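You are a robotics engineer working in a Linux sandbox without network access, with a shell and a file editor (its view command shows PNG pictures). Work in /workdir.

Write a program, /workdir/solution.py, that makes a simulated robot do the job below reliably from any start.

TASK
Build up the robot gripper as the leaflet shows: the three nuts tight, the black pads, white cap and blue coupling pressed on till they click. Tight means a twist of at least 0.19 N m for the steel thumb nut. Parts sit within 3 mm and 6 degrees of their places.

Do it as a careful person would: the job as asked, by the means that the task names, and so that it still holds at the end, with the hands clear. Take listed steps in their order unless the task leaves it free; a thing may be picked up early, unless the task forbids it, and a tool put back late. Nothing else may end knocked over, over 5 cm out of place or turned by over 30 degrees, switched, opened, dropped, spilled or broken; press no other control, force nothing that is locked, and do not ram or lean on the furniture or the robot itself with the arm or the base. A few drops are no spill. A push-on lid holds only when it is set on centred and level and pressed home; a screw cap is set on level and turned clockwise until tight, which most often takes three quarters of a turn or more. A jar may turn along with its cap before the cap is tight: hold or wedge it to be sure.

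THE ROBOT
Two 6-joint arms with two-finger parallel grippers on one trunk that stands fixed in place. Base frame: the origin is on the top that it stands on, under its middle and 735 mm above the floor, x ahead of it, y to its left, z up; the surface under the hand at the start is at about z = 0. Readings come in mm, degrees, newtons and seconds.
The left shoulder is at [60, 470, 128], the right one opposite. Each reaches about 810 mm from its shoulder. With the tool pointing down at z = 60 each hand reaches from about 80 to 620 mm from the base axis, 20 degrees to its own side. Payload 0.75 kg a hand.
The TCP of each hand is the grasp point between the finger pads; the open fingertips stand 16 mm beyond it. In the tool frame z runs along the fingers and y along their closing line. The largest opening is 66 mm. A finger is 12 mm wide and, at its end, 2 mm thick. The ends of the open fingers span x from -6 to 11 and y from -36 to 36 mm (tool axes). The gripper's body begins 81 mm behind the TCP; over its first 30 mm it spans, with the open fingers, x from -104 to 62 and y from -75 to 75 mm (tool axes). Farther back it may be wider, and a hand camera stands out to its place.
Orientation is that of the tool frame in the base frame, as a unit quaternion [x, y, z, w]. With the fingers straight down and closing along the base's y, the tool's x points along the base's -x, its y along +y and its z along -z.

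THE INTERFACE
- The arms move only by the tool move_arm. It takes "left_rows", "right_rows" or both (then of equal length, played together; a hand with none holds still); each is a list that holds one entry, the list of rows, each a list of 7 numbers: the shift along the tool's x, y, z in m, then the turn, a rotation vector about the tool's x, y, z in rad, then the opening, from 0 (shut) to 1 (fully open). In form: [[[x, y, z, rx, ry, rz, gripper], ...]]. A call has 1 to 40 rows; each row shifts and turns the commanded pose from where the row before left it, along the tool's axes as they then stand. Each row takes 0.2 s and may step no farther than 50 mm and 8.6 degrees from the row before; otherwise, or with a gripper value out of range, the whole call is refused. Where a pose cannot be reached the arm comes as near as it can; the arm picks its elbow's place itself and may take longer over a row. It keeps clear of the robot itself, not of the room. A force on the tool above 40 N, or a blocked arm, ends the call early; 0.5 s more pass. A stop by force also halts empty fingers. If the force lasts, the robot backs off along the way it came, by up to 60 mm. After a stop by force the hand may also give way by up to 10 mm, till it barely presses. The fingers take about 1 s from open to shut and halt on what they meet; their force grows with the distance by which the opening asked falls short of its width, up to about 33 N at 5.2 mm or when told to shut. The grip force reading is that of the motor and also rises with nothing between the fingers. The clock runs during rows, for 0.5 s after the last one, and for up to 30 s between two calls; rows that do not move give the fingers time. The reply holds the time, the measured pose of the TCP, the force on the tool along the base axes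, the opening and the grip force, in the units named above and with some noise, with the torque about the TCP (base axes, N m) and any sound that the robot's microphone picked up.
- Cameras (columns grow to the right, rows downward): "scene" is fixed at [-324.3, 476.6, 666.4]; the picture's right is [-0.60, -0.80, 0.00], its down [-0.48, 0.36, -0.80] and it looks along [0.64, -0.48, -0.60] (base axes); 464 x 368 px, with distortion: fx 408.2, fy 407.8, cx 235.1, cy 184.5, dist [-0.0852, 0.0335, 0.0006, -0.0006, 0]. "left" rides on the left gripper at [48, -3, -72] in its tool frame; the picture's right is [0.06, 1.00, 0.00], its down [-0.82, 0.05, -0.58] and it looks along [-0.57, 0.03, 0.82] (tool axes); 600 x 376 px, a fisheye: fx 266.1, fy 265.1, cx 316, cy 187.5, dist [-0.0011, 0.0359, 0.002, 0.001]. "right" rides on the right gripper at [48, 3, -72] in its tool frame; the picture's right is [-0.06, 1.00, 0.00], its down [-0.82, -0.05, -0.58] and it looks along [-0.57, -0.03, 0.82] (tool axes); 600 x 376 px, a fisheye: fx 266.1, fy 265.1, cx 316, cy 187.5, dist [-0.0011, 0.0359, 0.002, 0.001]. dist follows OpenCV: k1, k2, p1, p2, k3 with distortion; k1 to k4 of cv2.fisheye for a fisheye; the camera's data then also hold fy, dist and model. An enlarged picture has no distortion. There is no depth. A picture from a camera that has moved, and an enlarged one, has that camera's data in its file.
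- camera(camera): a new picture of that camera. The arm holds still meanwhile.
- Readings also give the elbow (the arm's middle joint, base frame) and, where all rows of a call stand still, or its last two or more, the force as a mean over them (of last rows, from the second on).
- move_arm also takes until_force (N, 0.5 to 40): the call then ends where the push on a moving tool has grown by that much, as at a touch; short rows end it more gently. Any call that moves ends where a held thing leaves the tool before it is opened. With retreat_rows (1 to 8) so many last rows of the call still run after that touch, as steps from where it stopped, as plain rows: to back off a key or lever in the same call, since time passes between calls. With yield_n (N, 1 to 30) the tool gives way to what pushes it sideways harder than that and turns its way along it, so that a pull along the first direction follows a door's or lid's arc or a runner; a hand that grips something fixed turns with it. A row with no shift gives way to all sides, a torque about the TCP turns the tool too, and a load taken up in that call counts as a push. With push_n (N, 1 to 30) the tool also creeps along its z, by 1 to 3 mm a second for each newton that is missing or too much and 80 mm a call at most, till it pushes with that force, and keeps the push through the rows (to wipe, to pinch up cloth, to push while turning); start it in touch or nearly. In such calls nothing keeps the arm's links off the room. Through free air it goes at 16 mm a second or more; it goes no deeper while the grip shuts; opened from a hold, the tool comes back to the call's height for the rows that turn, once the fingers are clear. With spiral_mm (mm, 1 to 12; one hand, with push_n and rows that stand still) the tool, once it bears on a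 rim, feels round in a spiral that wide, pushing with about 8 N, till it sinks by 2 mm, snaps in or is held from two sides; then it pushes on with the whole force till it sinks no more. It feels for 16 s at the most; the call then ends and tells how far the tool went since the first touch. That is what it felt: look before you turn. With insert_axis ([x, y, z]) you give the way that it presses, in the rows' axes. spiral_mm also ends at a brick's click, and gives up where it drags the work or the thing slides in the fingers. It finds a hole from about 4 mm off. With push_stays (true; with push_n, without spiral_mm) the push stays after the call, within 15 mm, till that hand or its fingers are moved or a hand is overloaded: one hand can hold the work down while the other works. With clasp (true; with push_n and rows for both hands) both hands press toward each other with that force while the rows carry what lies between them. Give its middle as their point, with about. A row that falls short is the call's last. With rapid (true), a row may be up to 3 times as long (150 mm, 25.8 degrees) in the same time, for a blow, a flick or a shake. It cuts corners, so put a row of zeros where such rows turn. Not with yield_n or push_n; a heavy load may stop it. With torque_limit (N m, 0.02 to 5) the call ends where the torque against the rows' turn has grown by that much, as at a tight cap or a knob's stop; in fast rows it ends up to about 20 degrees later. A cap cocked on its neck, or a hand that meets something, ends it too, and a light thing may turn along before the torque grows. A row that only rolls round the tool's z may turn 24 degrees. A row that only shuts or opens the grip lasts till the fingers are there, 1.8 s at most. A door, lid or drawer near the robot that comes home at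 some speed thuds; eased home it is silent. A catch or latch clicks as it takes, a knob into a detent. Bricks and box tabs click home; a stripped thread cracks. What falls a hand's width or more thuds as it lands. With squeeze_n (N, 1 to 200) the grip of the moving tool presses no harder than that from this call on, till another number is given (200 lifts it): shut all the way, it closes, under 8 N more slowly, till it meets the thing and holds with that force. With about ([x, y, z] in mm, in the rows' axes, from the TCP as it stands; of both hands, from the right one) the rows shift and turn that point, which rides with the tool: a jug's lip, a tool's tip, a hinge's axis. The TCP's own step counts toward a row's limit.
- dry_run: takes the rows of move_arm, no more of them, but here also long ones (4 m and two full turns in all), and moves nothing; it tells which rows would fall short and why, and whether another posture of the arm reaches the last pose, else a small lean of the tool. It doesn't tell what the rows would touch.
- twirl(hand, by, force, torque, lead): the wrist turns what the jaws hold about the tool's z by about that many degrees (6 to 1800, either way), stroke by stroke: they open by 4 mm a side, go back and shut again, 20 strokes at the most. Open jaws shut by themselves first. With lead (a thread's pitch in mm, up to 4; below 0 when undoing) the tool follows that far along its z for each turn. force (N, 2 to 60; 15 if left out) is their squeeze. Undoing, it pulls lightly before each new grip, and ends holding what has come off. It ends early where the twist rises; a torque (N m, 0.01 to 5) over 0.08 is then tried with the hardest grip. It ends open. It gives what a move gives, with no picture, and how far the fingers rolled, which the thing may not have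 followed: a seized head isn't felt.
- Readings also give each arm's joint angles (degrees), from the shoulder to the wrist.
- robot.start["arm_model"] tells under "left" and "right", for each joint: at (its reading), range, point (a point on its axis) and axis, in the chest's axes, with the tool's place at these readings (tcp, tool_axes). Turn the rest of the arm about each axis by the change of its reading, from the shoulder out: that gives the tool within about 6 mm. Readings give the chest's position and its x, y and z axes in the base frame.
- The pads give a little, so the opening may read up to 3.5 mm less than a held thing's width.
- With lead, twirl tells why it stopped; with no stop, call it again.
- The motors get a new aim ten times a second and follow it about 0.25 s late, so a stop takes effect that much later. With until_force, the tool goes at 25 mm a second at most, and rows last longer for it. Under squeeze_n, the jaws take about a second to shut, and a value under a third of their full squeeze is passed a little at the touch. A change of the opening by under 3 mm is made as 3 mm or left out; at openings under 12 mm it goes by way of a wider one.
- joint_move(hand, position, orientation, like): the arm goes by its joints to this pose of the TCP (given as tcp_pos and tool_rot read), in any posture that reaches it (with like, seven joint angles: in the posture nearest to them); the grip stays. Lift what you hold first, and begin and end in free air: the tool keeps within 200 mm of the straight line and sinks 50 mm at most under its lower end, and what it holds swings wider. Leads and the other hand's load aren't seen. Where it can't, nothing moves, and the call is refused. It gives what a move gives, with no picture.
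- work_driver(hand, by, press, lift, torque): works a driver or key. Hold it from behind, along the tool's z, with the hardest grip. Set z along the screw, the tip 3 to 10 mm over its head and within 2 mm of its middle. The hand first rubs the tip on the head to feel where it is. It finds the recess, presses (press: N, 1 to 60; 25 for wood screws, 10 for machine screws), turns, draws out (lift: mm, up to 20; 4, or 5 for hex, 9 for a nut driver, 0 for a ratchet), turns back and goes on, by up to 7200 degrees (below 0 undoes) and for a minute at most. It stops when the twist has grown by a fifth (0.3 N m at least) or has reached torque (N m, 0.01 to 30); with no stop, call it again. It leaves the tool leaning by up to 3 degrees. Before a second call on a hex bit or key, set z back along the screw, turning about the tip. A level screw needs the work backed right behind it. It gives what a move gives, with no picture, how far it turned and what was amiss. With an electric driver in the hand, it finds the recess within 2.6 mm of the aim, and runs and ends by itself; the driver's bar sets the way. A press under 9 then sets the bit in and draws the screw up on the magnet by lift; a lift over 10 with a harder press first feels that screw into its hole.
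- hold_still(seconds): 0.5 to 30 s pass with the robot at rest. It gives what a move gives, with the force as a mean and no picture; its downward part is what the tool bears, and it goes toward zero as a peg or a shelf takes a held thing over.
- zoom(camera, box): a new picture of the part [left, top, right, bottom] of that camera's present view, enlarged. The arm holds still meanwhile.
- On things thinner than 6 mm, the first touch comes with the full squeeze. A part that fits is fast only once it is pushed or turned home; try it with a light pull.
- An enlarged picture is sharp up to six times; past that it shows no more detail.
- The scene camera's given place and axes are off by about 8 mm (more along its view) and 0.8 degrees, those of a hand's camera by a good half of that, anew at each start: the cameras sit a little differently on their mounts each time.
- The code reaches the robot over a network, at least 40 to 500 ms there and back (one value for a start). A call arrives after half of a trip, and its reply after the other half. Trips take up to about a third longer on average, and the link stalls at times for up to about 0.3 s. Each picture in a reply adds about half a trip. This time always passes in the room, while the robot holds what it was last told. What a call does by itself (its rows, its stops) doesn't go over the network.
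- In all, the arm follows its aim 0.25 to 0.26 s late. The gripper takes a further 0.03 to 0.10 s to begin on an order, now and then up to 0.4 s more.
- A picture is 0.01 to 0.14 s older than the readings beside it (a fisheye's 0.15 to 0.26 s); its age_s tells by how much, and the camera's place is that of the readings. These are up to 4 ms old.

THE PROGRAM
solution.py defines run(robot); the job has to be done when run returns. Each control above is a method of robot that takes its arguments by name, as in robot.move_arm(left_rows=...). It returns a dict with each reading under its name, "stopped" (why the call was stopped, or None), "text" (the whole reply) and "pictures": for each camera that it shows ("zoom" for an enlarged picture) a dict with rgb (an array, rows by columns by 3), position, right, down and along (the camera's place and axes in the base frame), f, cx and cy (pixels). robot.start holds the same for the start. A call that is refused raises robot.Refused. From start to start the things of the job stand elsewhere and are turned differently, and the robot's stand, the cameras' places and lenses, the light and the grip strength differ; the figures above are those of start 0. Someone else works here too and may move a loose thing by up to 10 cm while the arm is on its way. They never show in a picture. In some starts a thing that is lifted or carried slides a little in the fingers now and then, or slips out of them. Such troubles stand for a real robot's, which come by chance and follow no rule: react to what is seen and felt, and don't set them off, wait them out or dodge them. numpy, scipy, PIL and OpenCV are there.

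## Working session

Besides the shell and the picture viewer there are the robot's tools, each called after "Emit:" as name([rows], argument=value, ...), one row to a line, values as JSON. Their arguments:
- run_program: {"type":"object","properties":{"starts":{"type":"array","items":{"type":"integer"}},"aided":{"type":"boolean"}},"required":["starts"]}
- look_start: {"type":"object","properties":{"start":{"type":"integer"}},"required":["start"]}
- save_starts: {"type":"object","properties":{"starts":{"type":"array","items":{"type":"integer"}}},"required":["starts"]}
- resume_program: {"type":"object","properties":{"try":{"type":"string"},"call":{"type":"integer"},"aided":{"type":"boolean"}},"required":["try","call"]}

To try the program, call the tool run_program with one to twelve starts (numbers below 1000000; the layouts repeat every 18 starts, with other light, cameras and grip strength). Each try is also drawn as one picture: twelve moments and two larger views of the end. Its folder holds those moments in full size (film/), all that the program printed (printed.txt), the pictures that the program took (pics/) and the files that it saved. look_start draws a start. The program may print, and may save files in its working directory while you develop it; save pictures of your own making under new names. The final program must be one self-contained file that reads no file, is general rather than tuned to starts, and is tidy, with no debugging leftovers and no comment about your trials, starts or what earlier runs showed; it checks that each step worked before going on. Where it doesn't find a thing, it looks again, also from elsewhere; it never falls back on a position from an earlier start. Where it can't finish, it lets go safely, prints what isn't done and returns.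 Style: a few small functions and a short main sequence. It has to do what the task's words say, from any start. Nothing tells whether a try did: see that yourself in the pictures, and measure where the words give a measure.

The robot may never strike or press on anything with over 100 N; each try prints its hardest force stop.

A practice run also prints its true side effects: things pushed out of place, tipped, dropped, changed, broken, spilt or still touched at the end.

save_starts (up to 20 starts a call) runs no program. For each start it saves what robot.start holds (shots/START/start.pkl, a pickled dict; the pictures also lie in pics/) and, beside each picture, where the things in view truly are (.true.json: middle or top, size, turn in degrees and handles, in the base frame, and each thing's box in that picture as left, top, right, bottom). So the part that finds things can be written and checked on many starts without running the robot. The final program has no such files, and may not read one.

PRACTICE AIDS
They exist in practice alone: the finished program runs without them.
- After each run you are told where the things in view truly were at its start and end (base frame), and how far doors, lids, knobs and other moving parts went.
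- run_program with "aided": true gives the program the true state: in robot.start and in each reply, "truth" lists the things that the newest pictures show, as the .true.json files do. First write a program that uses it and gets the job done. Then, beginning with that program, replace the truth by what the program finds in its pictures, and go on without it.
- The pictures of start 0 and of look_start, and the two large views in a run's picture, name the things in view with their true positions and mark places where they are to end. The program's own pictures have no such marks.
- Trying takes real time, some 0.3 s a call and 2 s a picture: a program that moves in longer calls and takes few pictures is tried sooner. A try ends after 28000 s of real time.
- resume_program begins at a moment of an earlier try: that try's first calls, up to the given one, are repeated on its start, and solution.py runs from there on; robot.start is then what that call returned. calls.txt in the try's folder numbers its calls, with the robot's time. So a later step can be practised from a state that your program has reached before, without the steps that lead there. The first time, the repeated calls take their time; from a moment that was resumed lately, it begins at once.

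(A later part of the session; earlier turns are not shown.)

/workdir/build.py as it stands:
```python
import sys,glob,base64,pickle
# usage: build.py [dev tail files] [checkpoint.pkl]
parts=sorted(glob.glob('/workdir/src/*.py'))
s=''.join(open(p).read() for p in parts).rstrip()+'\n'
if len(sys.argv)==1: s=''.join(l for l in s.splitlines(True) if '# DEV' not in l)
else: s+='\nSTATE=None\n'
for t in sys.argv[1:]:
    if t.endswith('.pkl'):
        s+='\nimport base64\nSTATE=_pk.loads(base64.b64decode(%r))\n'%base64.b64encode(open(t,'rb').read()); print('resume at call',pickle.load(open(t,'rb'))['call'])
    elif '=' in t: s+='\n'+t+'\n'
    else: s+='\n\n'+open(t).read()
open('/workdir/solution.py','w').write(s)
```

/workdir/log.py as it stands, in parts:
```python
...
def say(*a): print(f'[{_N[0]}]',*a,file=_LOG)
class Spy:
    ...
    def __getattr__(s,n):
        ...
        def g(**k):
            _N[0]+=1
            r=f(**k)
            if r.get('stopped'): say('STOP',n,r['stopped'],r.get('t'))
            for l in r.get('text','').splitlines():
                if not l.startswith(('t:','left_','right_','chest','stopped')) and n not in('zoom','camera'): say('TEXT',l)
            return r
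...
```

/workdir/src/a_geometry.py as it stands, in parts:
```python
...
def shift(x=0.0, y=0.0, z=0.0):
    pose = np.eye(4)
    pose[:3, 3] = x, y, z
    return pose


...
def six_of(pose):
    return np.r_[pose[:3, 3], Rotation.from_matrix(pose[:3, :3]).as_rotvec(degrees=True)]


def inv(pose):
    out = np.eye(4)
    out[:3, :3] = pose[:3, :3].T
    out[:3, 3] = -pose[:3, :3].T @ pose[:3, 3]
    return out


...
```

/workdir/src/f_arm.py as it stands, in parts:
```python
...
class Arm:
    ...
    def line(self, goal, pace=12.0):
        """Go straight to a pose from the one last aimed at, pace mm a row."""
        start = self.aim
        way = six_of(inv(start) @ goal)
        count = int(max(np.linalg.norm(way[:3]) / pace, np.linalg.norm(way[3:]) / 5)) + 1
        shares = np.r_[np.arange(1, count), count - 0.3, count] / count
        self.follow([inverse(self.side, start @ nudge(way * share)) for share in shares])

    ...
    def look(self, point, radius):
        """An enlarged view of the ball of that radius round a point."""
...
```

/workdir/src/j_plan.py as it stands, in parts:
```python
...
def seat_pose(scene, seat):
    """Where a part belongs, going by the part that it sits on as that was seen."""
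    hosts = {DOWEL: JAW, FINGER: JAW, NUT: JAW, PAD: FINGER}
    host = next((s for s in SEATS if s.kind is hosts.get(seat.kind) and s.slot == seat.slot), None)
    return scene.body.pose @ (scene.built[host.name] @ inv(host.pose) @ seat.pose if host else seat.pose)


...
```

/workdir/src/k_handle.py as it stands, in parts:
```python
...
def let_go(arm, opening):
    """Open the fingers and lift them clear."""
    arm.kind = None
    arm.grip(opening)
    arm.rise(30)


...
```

```bash
cd /workdir; sed -i "s/if not l.startswith(('t:','left_','right_','chest','stopped')) and n not in('zoom','camera')/if not l.startswith(('t:','left_','right_','chest','stopped')) and 'joints allow' not in l and n not in('zoom','camera')/" log.py; grep -n "joints allow" log.py | cut -c1-80; for s in 0 4 7; do echo == $s; grep -v 'joints allow' runs/022_start$s/log.txt | grep -E 'twist|BLOCKED|MISHAP|STOP|==|CHECKPOINT [0-9]+ |TEXT' | cut -c1-130 | head -90; done | head -150; nproc; free -m
```

```text
15:                if not l.startswith(('t:','left_','right_','chest','stopped')
== 0
[69] CHECKPOINT 0 t 155.7 120.2 cpu 59
[69] == base jaw base jaw 2 left 29 [115.7   69.17  22.87]
[105] CHECKPOINT 1 t 224.9 120.2 cpu 67
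[105] == base jaw base jaw 1 left 42 [216.55  98.21  23.28]
[137] CHECKPOINT 2 t 288.3 120.2 cpu 74
[137] == base jaw base jaw 3 left 56 [120.47 293.04  22.89]
[163] CHECKPOINT 3 t 340.9 120.2 cpu 79
[163] == brass dowel brass dowel 3 right 22 [ 413.5  -263.25   10.12]
[190] CHECKPOINT 4 t 358.6 411.7 cpu 94
[190] == brass dowel brass dowel 2 right 23 [399.57 -78.47  10.8 ]
[212]     BLOCKED
[226] CHECKPOINT 5 t 358.6 484.5 cpu 104
[226] == brass dowel brass dowel 1 left 38 [418.42   2.01  10.62]
[258] CHECKPOINT 6 t 560.8 495.8 cpu 113
[258] == red finger red finger 2 left 3 [286.25 230.97   7.05]
[287] CHECKPOINT 7 t 622.7 495.8 cpu 123
[287] == red finger red finger 1 left 17 [131.64 197.44   6.83]
[324] CHECKPOINT 8 t 698.1 495.8 cpu 130
[324] == red finger red finger 3 left 91 [334.59  81.95   7.31]
[353] CHECKPOINT 9 t 758.0 495.8 cpu 136
[353] == thumb nut thumb nut 1 right 0 [ 341.34 -161.39    7.76]
[438] STOP move_arm stopped in row 19 (right hand): the torque grew by the amount asked; the commanded pose is now the measured on
[444]     twist 0.04 1.2 24.6
[445]     twist 0.13 2.3 24.6
[446]     twist 0.13 1.8 24.6
[447]     twist 0.01 1.7 24.3
[448]     twist 0.12 1.9 24.3
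[449]     twist 0.17 2.1 24.3
[450]     twist 0.19 2.6 24.3
[451]     twist 0.23 2.8 24.3
[452]     twist 0.25 2.7 24.3
[453]     twist 0.27 2.8 24.3
[454]     twist 0.25 3.0 24.3
[455]     twist 0.29 3.2 24.3
[456]     twist 0.35 3.4 24.3
[460] CHECKPOINT 10 t 766.4 1037.8 cpu 146
[460] == thumb nut thumb nut 3 right 1 [ 447.77 -359.34    9.17]
[543] STOP move_arm stopped in row 19 (right hand): the torque grew by the amount asked; the commanded pose is now the measured on
[549]     twist 0.03 0.8 24.9
[550]     twist 0.21 1.7 24.9
[551]     twist 0.16 1.8 24.9
[552]     twist 0.15 1.8 24.9
[553]     twist 0.17 1.7 24.6
[554]     twist 0.03 1.0 24.3
[555]     twist 0.09 1.4 24.3
[556]     twist 0.15 1.6 24.3
[557]     twist 0.2 1.7 24.3
[558]     twist 0.24 1.9 24.3
[559]     twist 0.22 2.2 24.3
[560]     twist 0.24 2.2 24.3
[561]     twist 0.31 2.3 24.3
[562]     twist 0.29 2.5 24.3
[563]     twist 0.31 2.9 24.3
[564]     twist 0.37 2.9 24.3
[568] CHECKPOINT 11 t 766.4 1309.7 cpu 154
[568] == thumb nut thumb nut 2 right 3 [ 342.15 -412.46    7.41]
[654] STOP move_arm stopped in row 17 (right hand): the torque grew by the amount asked; the commanded pose is now the measured on
[660]     twist 0.07 1.4 24.3
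[661]     twist 0.18 2.0 24.3
[662]     twist 0.22 2.2 24.3
[663]     twist 0.23 2.4 24.3
[664]     twist 0.26 2.3 24.3
[665]     twist 0.26 2.8 24.3
[666]     twist 0.3 2.9 24.3
[667]     twist 0.38 3.1 24.3
[671] CHECKPOINT 12 t 766.4 1583.5 cpu 161
[671] == spring spring left 10 [403.7  132.66  12.73]
[702] CHECKPOINT 13 t 1650.7 1591.4 cpu 167
[702] == yellow star yellow star left 3 [476.9  232.65   3.93]
[733] CHECKPOINT 14 t 1718.0 1591.4 cpu 173
== 4
[69] CHECKPOINT 0 t 147.3 112.4 cpu 67
[69] == base jaw base jaw 2 left 31 [154.26  96.59  21.77]
[92] CHECKPOINT 1 t 190.5 112.4 cpu 78
[92] == base jaw base jaw 1 left 49 [334.46 226.27  23.71]
[116] CHECKPOINT 2 t 235.9 112.4 cpu 86
[116] == base jaw None right 147 [377.68 -40.51  22.55]
[135] == base jaw base jaw 3 right 28 [130.    40.    23.65]
[162] CHECKPOINT 3 t 248.2 345.0 cpu 99
[162] == brass dowel brass dowel 3 right 22 [ 394.92 -260.88   10.65]
[188] CHECKPOINT 4 t 248.2 399.3 cpu 111
[188] == brass dowel brass dowel 2 right 23 [ 279.21 -359.15   10.73]
[212] CHECKPOINT 5 t 248.2 450.1 cpu 122
[212] == brass dowel brass dowel 1 right 37 [ 185.28 -323.62   10.75]
[236] CHECKPOINT 6 t 248.2 497.6 cpu 129
[236] == red finger red finger 1 right 2 [ 376.73 -133.66    6.75]
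[266] CHECKPOINT 7 t 248.2 552.2 cpu 137
[266] == red finger red finger 2 left 1 [422.23 143.47   7.27]
[301] CHECKPOINT 8 t 623.7 560.0 cpu 143
[301] == red finger red finger 3 left 19 [269.04 238.76   7.36]
[331] CHECKPOINT 9 t 678.6 560.0 cpu 148
[331] == thumb nut thumb nut 1 right 0 [ 442.59 -153.16    8.25]
[417] STOP move_arm stopped in row 22 (right hand): the torque grew by the amount asked; the commanded pose is now the measured on
[423]     twist 0.07 1.9 24.2
[424]     twist 0.2 2.6 24.2
[425]     twist 0.25 2.9 24.2
[426]     twist 0.25 3.3 24.2
[427]     twist 0.26 3.2 24.2
[428]     twist 0.29 3.5 24.2
[429]     twist 0.34 3.6 24.3
[433] CHECKPOINT 10 t 687.5 946.6 cpu 157
[433] == thumb nut thumb nut 2 right 2 [ 149.88 -252.8     7.46]
[517] STOP move_arm stopped in row 16 (right hand): the torque grew by the amount asked; the commanded pose is now the measured on
[527]     twist 0.16 1.2 24.9
[528]     twist 0.16 1.3 24.9
[529]     twist 0.28 1.6 24.9
[530]     twist 0.23 1.4 24.9
[531]     twist 0.28 1.6 24.9
[532]     twist 0.27 1.5 24.9
[533]     twist 0.22 1.5 24.9
[537] CHECKPOINT 11 t 687.5 1212.2 cpu 165
[537] == thumb nut None right 79 [ 255.58 -115.47    7.57]
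[558] == thumb nut thumb nut 3 right 0 [ 430.  -160.     7.5]
[633] STOP move_arm stopped in row 17 (right hand): the torque grew by the amount asked; the commanded pose is now the measured on
[639]     twist 0.0 1.0 24.5
[640]     twist 0.21 1.9 24.5
[641]     twist 0.21 2.3 24.5
[642]     twist 0.23 2.3 24.5
[643]     twist 0.27 2.6 24.5
[644]     twist 0.28 2.8 24.5
[645]     twist 0.38 2.8 24.5
[649] CHECKPOINT 12 t 687.5 1504.9 cpu 177
[649] == spring spring right 7 [ 343.51 -197.23   12.37]
[682] CHECKPOINT 13 t 687.5 1559.8 cpu 181
[682] == yellow star yellow star left 15 [316.02 143.06   2.62]
[710] CHECKPOINT 14 t 1617.4 1567.2 cpu 186
== 7
[69] CHECKPOINT 0 t 156.4 120.6 cpu 61
[69] == base jaw base jaw 2 left 29 [144.42 -12.89  23.25]
[96] CHECKPOINT 1 t 203.5 120.6 cpu 69
[96] == base jaw base jaw 1 left 45 [217.21 281.88  23.19]
[108] STOP move_arm stopped in row 20 (left hand): the held thing left the tool; the commanded pose is now the measured one 237.7
[108] MISHAP stopped in row 20 (left hand): the held thing left the tool; the commanded pose is now the measured one
[112] == base jaw base jaw 1 left 43 [302.56 131.64  23.96]
[138] CHECKPOINT 2 t 299.7 120.6 cpu 82
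[138] == base jaw base jaw 3 right 47 [430.25 -29.57  23.74]
[167] CHECKPOINT 3 t 308.8 371.0 cpu 88
[167] == brass dowel brass dowel 3 right 22 [ 504.13 -277.33   10.69]
[192] CHECKPOINT 4 t 308.8 436.7 cpu 103
[192] == brass dowel brass dowel 1 right 23 [ 466.76 -245.67   10.06]
[218] CHECKPOINT 5 t 308.8 494.3 cpu 114
[218] == brass dowel brass dowel 2 left 24 [369.07  36.11  10.26]
[246] CHECKPOINT 6 t 557.5 503.2 cpu 121
[246] == red finger red finger 2 left 3 [407.67  84.29   7.14]
[277] CHECKPOINT 7 t 618.2 503.2 cpu 128
[277] == red finger red finger 3 right 2 [113.51  85.41   7.21]
[307] CHECKPOINT 8 t 627.2 683.9 cpu 135
[307] == red finger red finger 1 left 19 [ 65.73 164.23   6.68]
[338] CHECKPOINT 9 t 749.0 691.5 cpu 140
2
               total        used        free      shared  buff/cache   available
Mem:            3984         316        3557          13         333        3668
Swap:              0           0           0
```

```bash
cd /workdir; ls runs/022_start0 | head -80 | tr '\n' ' '; grep -m1 'joints allow' runs/022_start0/log.txt; ls runs/022_start0/pics | tail -5; cat runs/022_start0/printed.txt | tail; tail -3 runs/022_start0/calls.txt | cut -c1-200
```

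```text
calls.txt ck_0.pkl ck_0h.pkl ck_0i.pkl ck_1.pkl ck_10.pkl ck_10h.pkl ck_10i.pkl ck_11.pkl ck_11h.pkl ck_11i.pkl ck_12.pkl ck_12h.pkl ck_12i.pkl ck_13.pkl ck_13h.pkl ck_13i.pkl ck_14.pkl ck_1h.pkl ck_1i.pkl ck_2.pkl ck_2h.pkl ck_2i.pkl ck_3.pkl ck_3h.pkl ck_3i.pkl ck_4.pkl ck_4h.pkl ck_4i.pkl ck_5.pkl ck_5h.pkl ck_5i.pkl ck_6.pkl ck_6h.pkl ck_6i.pkl ck_7.pkl ck_7h.pkl ck_7i.pkl ck_8.pkl ck_8h.pkl ck_8i.pkl ck_9.pkl ck_9h.pkl ck_9i.pkl film film.png log.txt pics printed.txt shots.pkl solution.py [1] TEXT right joints allow a turn about the tool's z of: [170.0, -170.0]
785_zoom.png
786_zoom.json
786_zoom.png
796_zoom.json
796_zoom.png
Not done: blue coupling, white cap, black pad 1, black pad 2, black pad 3
733 1718.3 s zoom
734 1724.9 s move_arm
735 1726.6 s move_arm
```

View /workdir/runs/022_start0/film.png

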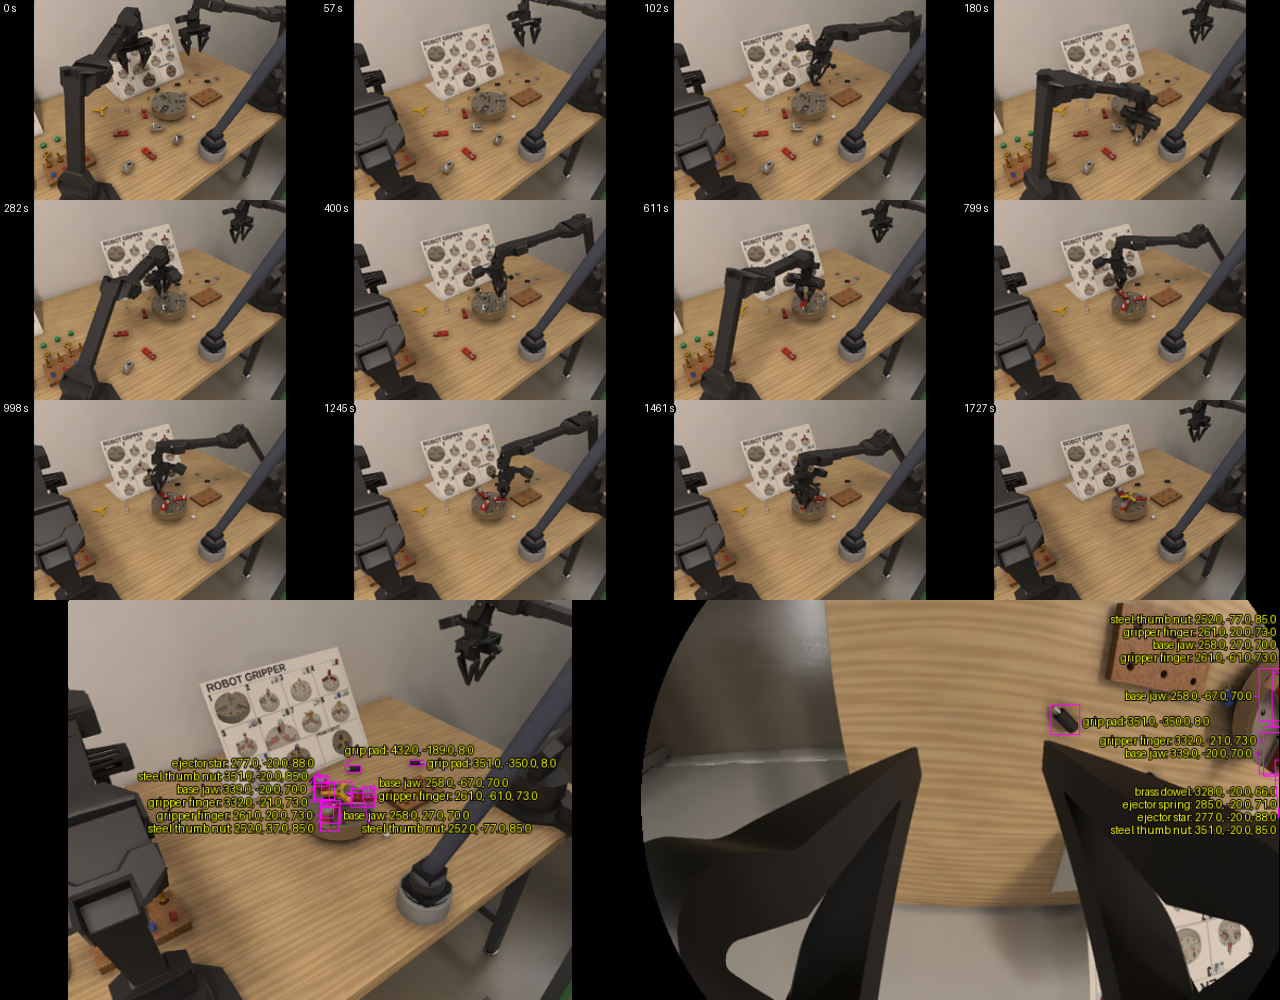

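```bash
cd /workdir; cat devlib.py ed.py mont.py; ls v | head -50; ls runs | tr '\n' ' '
```

```text
import pickle, sys, time, json, glob, os, re
for _f in sorted(glob.glob('/workdir/src/*.py')): exec(compile(open(_f).read(),_f,'exec'))
np.set_printoptions(precision=2, suppress=True, linewidth=200)
from mont import mont
_old=open('/workdir/devlib_old.py').read()
exec(_old[_old.index('def campose'):_old.index('def fingers')]); exec(_old[_old.index('def calib_shape'):_old.index('def cal_of')])
say=print
class FakeArm:
    mount=Arm.mount
    def __init__(s,side,errors=None,width=66): s.side=side; s.errors=np.zeros(12) if errors is None else errors; s.width=width
def rundir(run):
    return glob.glob(f'/workdir/runs/{run}')[0]
def views_of(run,shared=False,only=None):
    d=rundir(run); S=pickle.load(open(d+'/shots.pkl','rb')); files={int(os.path.basename(f).split('_')[0]):f for f in glob.glob(d+'/pics/*zoom.png')}
    order=sorted(files); arms={s:FakeArm(s) for s in SIGN}; out=[]
    for s,k in zip(S,order):
        if only is not None and s['n'] not in only: continue
        s['rgb']=cv2.imread(files[k])[:,:,::-1].copy()
        a=arms[s['side']] if shared else FakeArm(s['side'],s['errors']); a.wood=s.get('wood'); a.width=s['width']
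        v=View(s,a); v.n=s['n']; out.append(v)
    return (out,arms) if shared else out
def truth(start):
    d={}
    for c in('scene','left','right'):
        t=json.load(open(f'/workdir/shots/{start%18}/pics/000_{c}.true.json')); t=t['things'] if 'things' in t else t
        for x in t: d[(x['name'],tuple(x['centre']))]=x
    return list(d.values())
def sub(f,a,b,n=1):
    f='/workdir/'+(f if '/' in f or f in('log.py',) else 'src/'+f); s=open(f).read(); assert a in s,(f,a); open(f,'w').write(s.replace(a,b,n))
def fun(f,name,new):
    """replace a top-level def"""
    import re
    f='/workdir/src/'+f; s=open(f).read(); m=re.search(r'^def '+name+r'\(.*?(?=^\S|\Z)',s,re.S|re.M); assert m,name
    open(f,'w').write(s[:m.start()]+(new.strip('\n')+'\n\n\n' if new else '')+s[m.end():])
import sys, cv2, numpy as np
def mont(files, out, cols, scale=1.0):
    ims=[cv2.imread(f) if isinstance(f,str) else f for f in files]
    ims=[cv2.resize(i,None,fx=scale,fy=scale,interpolation=cv2.INTER_AREA if scale<1 else cv2.INTER_CUBIC) for i in ims]
    h=max(i.shape[0] for i in ims); w=max(i.shape[1] for i in ims)
    rows=(len(ims)+cols-1)//cols
    M=np.zeros((rows*h,cols*w,3),np.uint8)
    for k,i in enumerate(ims):
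        r,c=divmod(k,cols); M[r*h:r*h+i.shape[0],c*w:c*w+i.shape[1]]=i
    cv2.imwrite(out,M)
if __name__=='__main__':
    mont(sys.argv[4:],sys.argv[1],int(sys.argv[2]),float(sys.argv[3]))
012_start0.things
012_start5.things
013_start11.things
013_start13.things
013_start16.things
013_start2.things
013_start4.things
013_start7.things
013_start8.things
a.png
a.txt
b.png
b.txt
deta.log
detb.log
p0.txt
002_start1 003_start0 004_start0 005_start0 006_start0 007_start0 007_start1 007_start3 008_start0 009_start0 009_start1 010_start1 011_start0 012_start0 012_start5 013_start11 013_start13 013_start16 013_start2 013_start4 013_start7 013_start8 014_start0 015_start0 016_start0 017_start0 018_start0 019_start0 020_start0 021_start0 022_start0 022_start13 022_start4 022_start7 
```

```bash
cd /workdir; cat > x6.py <<'EOF'
def press_home(scene, arm, seat, opening):
    c0=arm.clicks
    for k in range(9):
        arm.line(shift(z=-2) @ arm.aim, 2)
        say('    push', six_of(inv(seat_pose(scene, seat)) @ arm.pose @ arm.held)[:5], 'lag', (arm.pose-arm.aim)[:3,3], arm.reply[arm.side + '_force'], arm.clicks, arm.width)
        if arm.clicks>c0 or (arm.pose-arm.aim)[2,3]>12: break
    arm.look((seat_pose(scene, seat)@seat.kind.middle)[:3,3],30)
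    arm.line(shift(z=max(0,(arm.pose-arm.aim)[2,3]-1)) @ arm.aim, 3)
    let_go(arm, opening)
EOF
python3 build.py log.py x6.py runs/022_start4/ck_14.pkl
```

```text
resume at call 710
```

Emit:
resume_program(try="022_start4", call=710)

```text
start 4: the program ran to its end; ended at 2579 s after 505 calls; force stops 0; side effects: none; picture: runs/023_start4/film.png
truly, at the start (base frame, mm): base jaw middle [382.0, -40.0, 24.0], turned 63.0 degrees; brass dowel middle [399.0, -261.0, 11.0], turned -153.0 degrees; gripper finger middle [380.0, -132.0, 8.0], turned 21.0 degrees; base jaw middle [159.0, 97.0, 24.0], turned -41.0 degrees; brass dowel middle [284.0, -359.0, 11.0], turned 117.0 degrees; gripper finger middle [273.0, 240.0, 8.0], turned -91.0 degrees; base jaw middle [339.0, 228.0, 24.0], turned -23.0 degrees; brass dowel middle [189.0, -325.0, 11.0], turned 39.0 degrees; gripper finger middle [427.0, 147.0, 8.0], turned 100.0 degrees; ejector spring middle [348.0, -197.0, 13.0], turned 88.0 degrees; ejector star middle [318.0, 138.0, 4.0], turned -12.0 degrees; steel thumb nut middle [446.0, -151.0, 8.0], turned 96.0 degrees; grip pad middle [443.0, -63.0, 8.0], turned -27.0 degrees; steel thumb nut middle [259.0, -115.0, 8.0], turned -28.0 degrees; grip pad middle [439.0, 8.0, 8.0], turned 155.0 degrees; steel thumb nut middle [154.0, -253.0, 8.0], turned 0.0 degrees
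truly, at the end (base frame, mm): base jaw middle [258.0, -67.0, 70.0], turned -120.0 degrees; brass dowel middle [264.0, -58.0, 66.0], turned -125.0 degrees; gripper finger middle [332.0, -20.0, 73.0], turned 1.0 degrees; base jaw middle [258.0, 27.0, 70.0], turned 120.0 degrees; brass dowel middle [264.0, 17.0, 66.0], turned 175.0 degrees; gripper finger middle [261.0, -62.0, 73.0], turned -120.0 degrees; base jaw middle [339.0, -20.0, 70.0], turned 0.0 degrees; brass dowel middle [328.0, -20.0, 66.0], turned 30.0 degrees; gripper finger middle [261.0, 20.0, 73.0], turned 121.0 degrees; ejector spring middle [285.0, -21.0, 71.0], turned 118.0 degrees; ejector star middle [277.0, -20.0, 88.0], turned -90.0 degrees; steel thumb nut middle [351.0, -20.0, 85.0], turned 96.0 degrees; grip pad middle [272.0, 3.0, 92.0], turned 160.0 degrees; steel thumb nut middle [252.0, -78.0, 85.0], turned -45.0 degrees; grip pad middle [272.0, -43.0, 92.0], turned 163.0 degrees; steel thumb nut middle [252.0, 37.0, 85.0], turned 1.0 degrees
The gripper is built up.
```

```bash
cd /workdir; grep -v 'reach' runs/023_start4/log.txt | cut -c1-190 | head -150
```

```text
[710] CHECKPOINT 14 t 1617.7 1617.7 cpu 3
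[710] == blue coupling None right 184 [ 71.12 -55.66   7.57]
[713]    patch 713 [ 73. -56.] 589 blue coupling 0.66 1.0 (np.float64(0.83), 0.92, 1.0)
[713]     seen 0.66 [ 71.73 -55.71   6.83] right cost 30 g10 w16 take 13 tilt 15 open 12 put 8 tilt 15 open 12
[716]     closer 0.71 [-0.45  0.06 -0.29 -0.04  0.04 -0.14] z -0.8
[721]     shut 15.0 of 16 31.9 off [ 0.22  0.86 -0.03]
[723]     held [(array([ 0.3 , -0.08, -0.15,  0.01,  0.89,  0.04]), 0.72), (array([-0.3 , -0.09,  1.66, -0.1 ,  2.05, -0.37]), 0.84)]
[723] CHECKPOINT 14h t 1629.7 1658.2 cpu 13
[725]     held [(array([ 0.02, -0.  , -0.02, -0.01,  0.07, -0.02]), 0.75), (array([-0.62, -0.04,  1.85, -0.  ,  1.26, -0.  ]), 0.85)]
[730] CHECKPOINT 14s t 1629.7 1677.3 cpu 14
[730] == blue coupling blue coupling right 73 [ 350. -240.    8.]
[732]    patch 732 [ 353. -243.] 523 blue coupling 0.68 1.0 (np.float64(0.83), 0.91, 1.0)
[732]     seen 0.68 [ 353.48 -242.6     7.72] right cost 73 g0 w16 take 22 tilt 38 open 12 put 51 tilt 52 open 12
[736]     closer 0.67 [ 0.15  0.02  1.9  -0.19 -0.01  0.24] z -1.7
[742]     shut 14.8 of 16 32.4 off [-0.24  0.52  0.95]
[744]     held [(array([-0.5 , -0.1 , -0.08,  0.09,  1.22, -0.11]), 0.76), (array([-0.86, -0.04,  1.07,  0.5 ,  4.04, -0.6 ]), 0.78)]
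[744] CHECKPOINT 14h t 1629.7 1709.6 cpu 18
[746]     held [(array([-0.01,  0.08,  0.17,  0.1 ,  0.63, -0.15]), 0.8), (array([-0.04,  0.17,  0.3 ,  0.37,  0.77, -0.55]), 0.79)]
[747]     body [-0.16 -0.15 -0.6  -0.11 -0.1   0.38] 0.76
[747]     off [ 9.98 -8.22  2.96  0.18 -0.38  2.18]
[753]     held [(array([ 0.05, -0.07, -0.1 , -0.06,  0.24,  0.09]), 0.8), (array([-0.09,  0.04,  0.56,  0.25,  2.21, -0.36]), 0.81)]
[754]     body [-0.25  0.6  -0.35  0.05 -0.09 -0.27] 0.8
[754]     off [ 0.93 -1.09  1.61 -0.22 -0.23  0.22]
[758]     body [ 0.96 -0.19 -0.56 -0.17 -0.21 -0.1 ] 0.79
[758]     off [-0.61 -0.57  2.4  -0.11  0.21 -0.05]
[759]     lower 8.5 [-0.44  0.74 10.41  0.21  0.19] [-1.1, 3.3, 3.9] 0
[760]     lower 2.5 [-0.43  0.86 10.35  0.26 -0.02] [-1.9, -1.4, 8.9] 0
[760]     BLOCKED
[762]     held [(array([-0.02, -0.02,  0.03, -0.07,  0.01,  0.1 ]), 0.78), (array([-0.16,  0.12,  0.69,  0.3 ,  1.93, -0.44]), 0.8)]
[763]     body [-0.96 -0.06 -0.42  0.08 -0.08 -0.08] 0.78
[763]     off [ 0.22 -0.61  4.51 -0.86 -0.46 -0.12]
[769]     held [(array([-0.09,  0.11,  0.53,  0.26,  1.51, -0.38]), 0.8), (array([-0.14,  0.14,  0.67,  0.38,  1.93, -0.57]), 0.82)]
[770]     body [-0.03  0.14 -0.56  0.09  0.04  0.02] 0.78
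[770]     off [-0.27 -0.26  3.99 -0.11  1.19  0.14]
[771]     lower 8.5 [0.27 1.23 9.88 0.4  1.29] [-0.4, -1.4, 5.4] 0
[772]     lower 2.5 [0.32 1.22 9.84 0.33 1.  ] [-1.9, 0.5, 12.0] 0
[772]     BLOCKED
[774]     held [(array([-0.06,  0.01,  0.18,  0.09,  0.39, -0.13]), 0.78), (array([-0.04,  0.02, -0.08,  0.13, -1.31, -0.21]), 0.76)]
[775]     body [ 0.07 -0.28 -0.6   0.07  0.17  0.05] 0.79
[775]     off [-0.72 -2.05  5.62 -0.79  0.13  0.08]
[780]     held [(array([-0.04, -0.18,  0.05, -0.37,  0.08,  0.61]), 0.8), (array([-0.08, -0.1 ,  0.06, -0.3 , -0.49,  0.49]), 0.79)]
[781]     body [ 0.07  0.35 -0.67 -0.06 -0.11  0.21] 0.78
[781]     off [ 0.27 -0.56  3.59  0.29  0.11  0.  ]
[782]     lower 8.5 [ 0.56  0.89 10.35  0.98  0.13] [-1.0, 0.1, 6.0] 0
[783]     lower 2.5 [ 0.61  0.96 10.29  1.22 -0.58] [-1.4, -4.9, 10.0] 0
[783]     BLOCKED
[785]     held [(array([-0.02,  0.03,  0.  , -0.07, -0.03,  0.09]), 0.79), (array([-0.03,  0.01,  0.02, -0.13, -0.07,  0.18]), 0.79)]
[786]     body [-0.16 -0.13 -0.35  0.01 -0.14 -0.08] 0.78
[786]     off [-0.18 -0.49  7.07 -0.51 -0.22 -0.12]
[789]     held [(array([ 0.  , -0.01, -0.01, -0.01,  0.03,  0.02]), 0.8), (array([ 0.05, -0.03, -0.07, -0.04,  0.04,  0.08]), 0.8)]
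[790]     body [-0.06  0.3  -0.64  0.04 -0.02  0.02] 0.79
[790]     off [ 0.16 -0.23  2.93  0.08 -0.23 -0.27]
[791]     lower 8.5 [ 0.17 -0.5   9.64  0.05 -0.19] [-1.2, -0.7, 5.4] 0
[792]     lower 2.5 [ 0.37 -0.61  9.4   0.11 -0.45] [-2.6, -7.0, 10.0] 0
[792]     BLOCKED
[794]     held [(array([ 0.03, -0.  , -0.05,  0.01, -0.01, -0.01]), 0.79), (array([ 0.04, -0.16, -0.05, -0.35, -0.03,  0.6 ]), 0.77)]
[795]     body [-0.62  0.57  0.07  0.11 -0.16  0.24] 0.75
[795]     off [ 0.95 -1.32  3.54 -0.73 -0.42 -0.09]
[802]     held [(array([-0.03,  0.01,  0.04, -0.02, -0.01,  0.02]), 0.79), (array([-0.08, -0.01,  0.12, -0.06, -0.02,  0.1 ]), 0.8)]
[803]     body [-0.06  0.05  0.02  0.14 -0.3   0.19] 0.77
[803]     off [ 0.95  0.07  2.32  0.04 -0.28  0.07]
[805]     body [ 0.81 -0.95 -0.55 -0.09 -0.17 -0.1 ] 0.78
[805]     off [-0.84 -0.05  4.28  0.16  0.07  0.06]
[806]     lower 8.5 [-1.02  0.26 10.04 -0.16  0.01] [-1.5, -8.7, 4.8] 0
[807]     lower 2.5 [-0.92  0.49  9.98 -0.02 -0.19] [-2.6, -9.0, 10.9] 0
[807]     BLOCKED
[808] MISHAP the part does not go into its seat
[811]     held [(array([-0.06, -0.13,  0.1 ,  0.02, -0.03,  0.02]), 0.79), (array([-0.07, -0.21,  0.11, -0.17, -0.  ,  0.36]), 0.78)]
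[818]    patch 818 [ 343. -381.] 868 white cap 0.83 0.85 (np.float64(0.89), 1.46, 1.0)
[818]    patch 818 [ 372. -336.] 1254 black pad 0.73 1.0 (np.float64(0.87), 0.45, 1.0)
[818]    patch 818 [431. -62.] 442 black pad 0.8 0.38 (np.float64(0.83), 0.5, 1.0)
[818]    patch 818 [ 188. -116.] 323 thumb nut 0.14 None (np.float64(0.46), 1.04, 0.98)
[818]    patch 818 [171. -64.] 2736 base jaw 0.16 None (np.float64(0.84), 1.01, 0.58)
[818]    patch 818 [133. -38.] 69 spring 0.19 None (np.float64(0.25), 1.06, 0.96)
[818] == blue coupling blue coupling left 73 [  90. -200.    8.]
[821]    patch 821 [  89. -202.] 561 blue coupling 0.66 1.0 (np.float64(0.78), 0.84, 1.0)
[821]     seen 0.66 [  89.64 -199.53    7.3 ] left cost 73 g0 w16 take 22 tilt 38 open 12 put 51 tilt 52 open 12
[824]     closer 0.74 [ 0.69  0.47  1.4  -0.07  0.13 -0.09] z -2.3
[827]     shut 14.8 of 16 32.3 off [-0.32 -0.8  -0.07]
[829]     held [(array([-0.54,  0.01, -0.38, -0.15,  0.  , -0.2 ]), 0.69), (array([-2.66, -0.15,  2.65, -0.06, -0.75, -0.06]), 0.82)]
[829] CHECKPOINT 14h t 1877.8 1852.9 cpu 49
[831]     held [(array([-0.01, -0.05, -0.04, -0.05, -0.02, -0.06]), 0.68), (array([-2.67, -0.44,  4.68, -0.29,  7.88, -0.28]), 0.4)]
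[832]     body [ 0.95  1.65 -0.99  0.36 -0.14  0.21] 0.82
[832]     off [ 3.37  0.21  8.35  0.44 -0.61 -0.31]
[836]     held [(array([-0.  , -0.03, -0.  , -0.07,  0.01, -0.08]), 0.67), (array([-2.97, -0.29,  7.38,  0.54, 12.35,  0.82]), 0.65)]
[837]     body [ 0.23 -0.16 -1.07  0.52  0.02 -0.29] 0.82
[837]     off [0.5  0.28 3.21 0.48 0.07 0.04]
[838]     lower 8.5 [ 0.27  0.09 10.48  0.4  -0.73] [-1.1, 1.8, 4.6] 0
[839]     lower 2.5 [ 0.32  0.33  9.35  0.87 -0.6 ] [-2.2, 2.6, 7.3] 0
[839]     BLOCKED
[841]     held [(array([-0.02, -0.06,  0.01, -0.1 ,  1.17, -0.12]), 0.7), (array([-3.67, -0.02,  5.17,  0.35, -0.14,  0.45]), 0.8)]
[842]     body [-0.46 -0.06 -1.18  0.38 -0.12  0.2 ] 0.82
[842]     off [-0.21 -1.78  4.68 -0.63  1.38  0.21]
[848]     held [(array([-0.02, -0.01,  0.02, -0.03,  0.03, -0.03]), 0.7), (array([-4.78, -0.32, 11.54,  0.65, 26.52,  0.91]), 0.5)]
[849]     body [ 0.72  0.02 -0.9   0.47  0.09 -0.3 ] 0.81
[849]     off [ 0.78  0.42  2.31  0.26  0.36 -0.12]
[854]     body [-0.61  0.35 -1.    0.1  -0.12 -0.58] 0.77
[854]     off [-0.18  1.29  5.21  0.03 -0.27 -0.06]
[859]     body [ 0.38 -0.42 -1.07  0.43 -0.05  0.71] 0.83
[859]     off [ 0.31 -1.04  3.28  0.31 -0.05 -0.08]
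[862]     body [-0.33 -0.01 -1.2   0.55  0.27 -0.01] 0.81
[862]     off [-0.12  0.12  3.66  0.3   0.25 -0.16]
[863]     lower 8.5 [ 0.76  0.55  9.65  0.61 -0.02] [-0.5, 1.0, 3.7] 0
[864]     lower 2.5 [ 0.75  0.46  8.49  0.88 -0.02] [-1.7, 3.8, 7.8] 0
[864]     BLOCKED
[866]     held [(array([ 0.01, -0.01, -0.02, -0.  ,  0.29, -0.01]), 0.69), (array([-1.98, -0.09,  5.71,  0.69, 11.89,  0.88]), 0.68)]
[867]     body [ 0.02  0.07 -0.99  0.38 -0.1   0.15] 0.82
[867]     off [-0.76 -0.9   3.82 -1.07  0.48 -0.31]
[873]     held [(array([-0.  ,  0.04,  0.03,  0.13, -0.1 ,  0.15]), 0.7), (array([-5.26, -0.07, 12.96,  0.45, 27.19,  0.42]), 0.47)]
[874]     body [ 0.11 -0.17 -1.19  0.37 -0.11  0.02] 0.82
[874]     off [-0.14 -0.25  5.29  0.11 -0.18 -0.12]
[875]     lower 8.5 [ 0.91  0.39 10.63  0.39 -0.05] [-2.3, 6.3, 6.9] 0
[876]     lower 2.5 [ 0.9   0.55 10.08  0.72  0.08] [-2.2, 10.3, 10.9] 0
[876]     BLOCKED
[878]     held [(array([-0.06, -0.06,  0.03, -0.11,  0.21, -0.13]), 0.71), (array([-2.28,  0.12,  6.76, -0.18, 13.58, -0.24]), 0.62)]
[879]     body [-0.13  0.11 -0.89  0.36 -0.12  0.01] 0.82
[879]     off [-0.65  0.22  4.72 -0.35  0.59 -0.28]
[881]     held [(array([-0.01,  0.02,  0.04,  0.06, -0.05,  0.07]), 0.71), (array([-3.65,  0.03,  9.42, -0.09, 11.97, -0.09]), 0.59)]
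[882]     body [-0.05  0.13 -1.11  0.39 -0.08  0.01] 0.82
[882]     off [-0.28  0.48  3.2   0.3   0.09  0.18]
[883]     lower 8.5 [ 0.58 -1.04 11.35  0.35 -0.54] [-0.8, 1.5, 4.1] 0
[884]     lower 2.5 [ 0.65 -1.04 11.28  1.38 -0.65] [-2.3, 4.1, 10.2] 0
[884]     BLOCKED
[886]     held [(array([ 0.02,  0.01, -0.01,  0.03, -0.03,  0.03]), 0.7), (array([-3.41,  0.05,  7.03, -0.13,  7.88, -0.15]), 0.66)]
[887]     body [ 0.06 -0.4  -0.71  0.35 -0.1  -0.04] 0.82
[887]     off [-0.17  0.03  5.08 -0.59  0.39 -0.16]
[893]     held [(array([-0.01,  0.  ,  0.01,  0.  ,  0.01,  0.  ]), 0.7), (array([-2.46,  0.11,  7.4 , -0.12, 14.61, -0.12]), 0.65)]
[894]     body [ 0.38  0.43 -0.86  0.37  0.33 -0.57] 0.79
[894]     off [ 0.97  1.03  4.68  0.4   0.38 -0.02]
[898]     body [ 0.2  -0.25 -1.12  0.46  0.08  0.23] 0.82
[898]     off [ 0.08 -0.3   4.05  0.15 -0.29 -0.31]
[899]     lower 8.5 [ 0.31  0.66  9.56  0.01 -0.27] [0.1, 4.9, 3.0] 0
[900]     lower 2.5 [0.16 0.54 7.64 0.48 0.05] [-0.5, 9.1, 7.8] 0
[900]     BLOCKED
[901] MISHAP the part does not go into its seat
[904]     held [(array([ 0.03,  0.04, -0.06,  0.1 , -0.08,  0.11]), 0.69), (array([-0.27, -0.1 ,  3.7 ,  0.93, 13.69,  1.15]), 0.64)]
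[911] == blue coupling blue coupling left 84 [410. 200.   8.]
[913]    patch 913 [407. 196.] 526 blue coupling 0.73 1.0 (np.float64(0.86), 0.84, 1.0)
[913]     seen 0.73 [408.04 195.96   7.37] left cost 78 g0 w16 take 27 tilt 38 open 12 put 51 tilt 52 open 12
[916]     closer 0.73 [-0.11  0.68 -2.49  0.11 -0.05  0.13] z 1.4
[921]     shut 15.1 of 16 31.9 off [ 1.44  1.08 -1.23]
[923]     held [(array([-0.67, -0.13, -0.43, -0.33,  0.81, -0.42]), 0.61), (array([-2.22, -0.43,  7.16, -0.33, 17.09, -0.38]), 0.62)]
[923] CHECKPOINT 14h t 2045.1 1852.9 cpu 67
[925]     held [(array([-0.22,  0.08, -0.12, -0.37, -0.84, -0.47]), 0.69), (array([-3.18, -0.11,  4.11, -0.32, -1.99, -0.38]), 0.8)]
[926]     body [ 0.22  0.28 -1.64  0.39 -0.31  0.26] 0.82
[926]     off [ 2.78 -0.49  7.38 -0.38 -0.79 -0.09]
[931]     held [(array([ 0.02,  0.02, -0.05, -0.04, -0.16, -0.05]), 0.68), (array([-2.9 , -0.12,  4.1 ,  0.09, -1.23,  0.15]), 0.8)]
[932]     body [-0.48 -0.38 -1.42  0.42 -0.06  0.01] 0.82
[932]     off [-0.12  0.05  1.41  0.21  0.09  0.01]
[933]     lower 8.5 [ 0.15  0.32 10.06  0.32 -0.24] [0.5, 0.4, 2.3] 0
```

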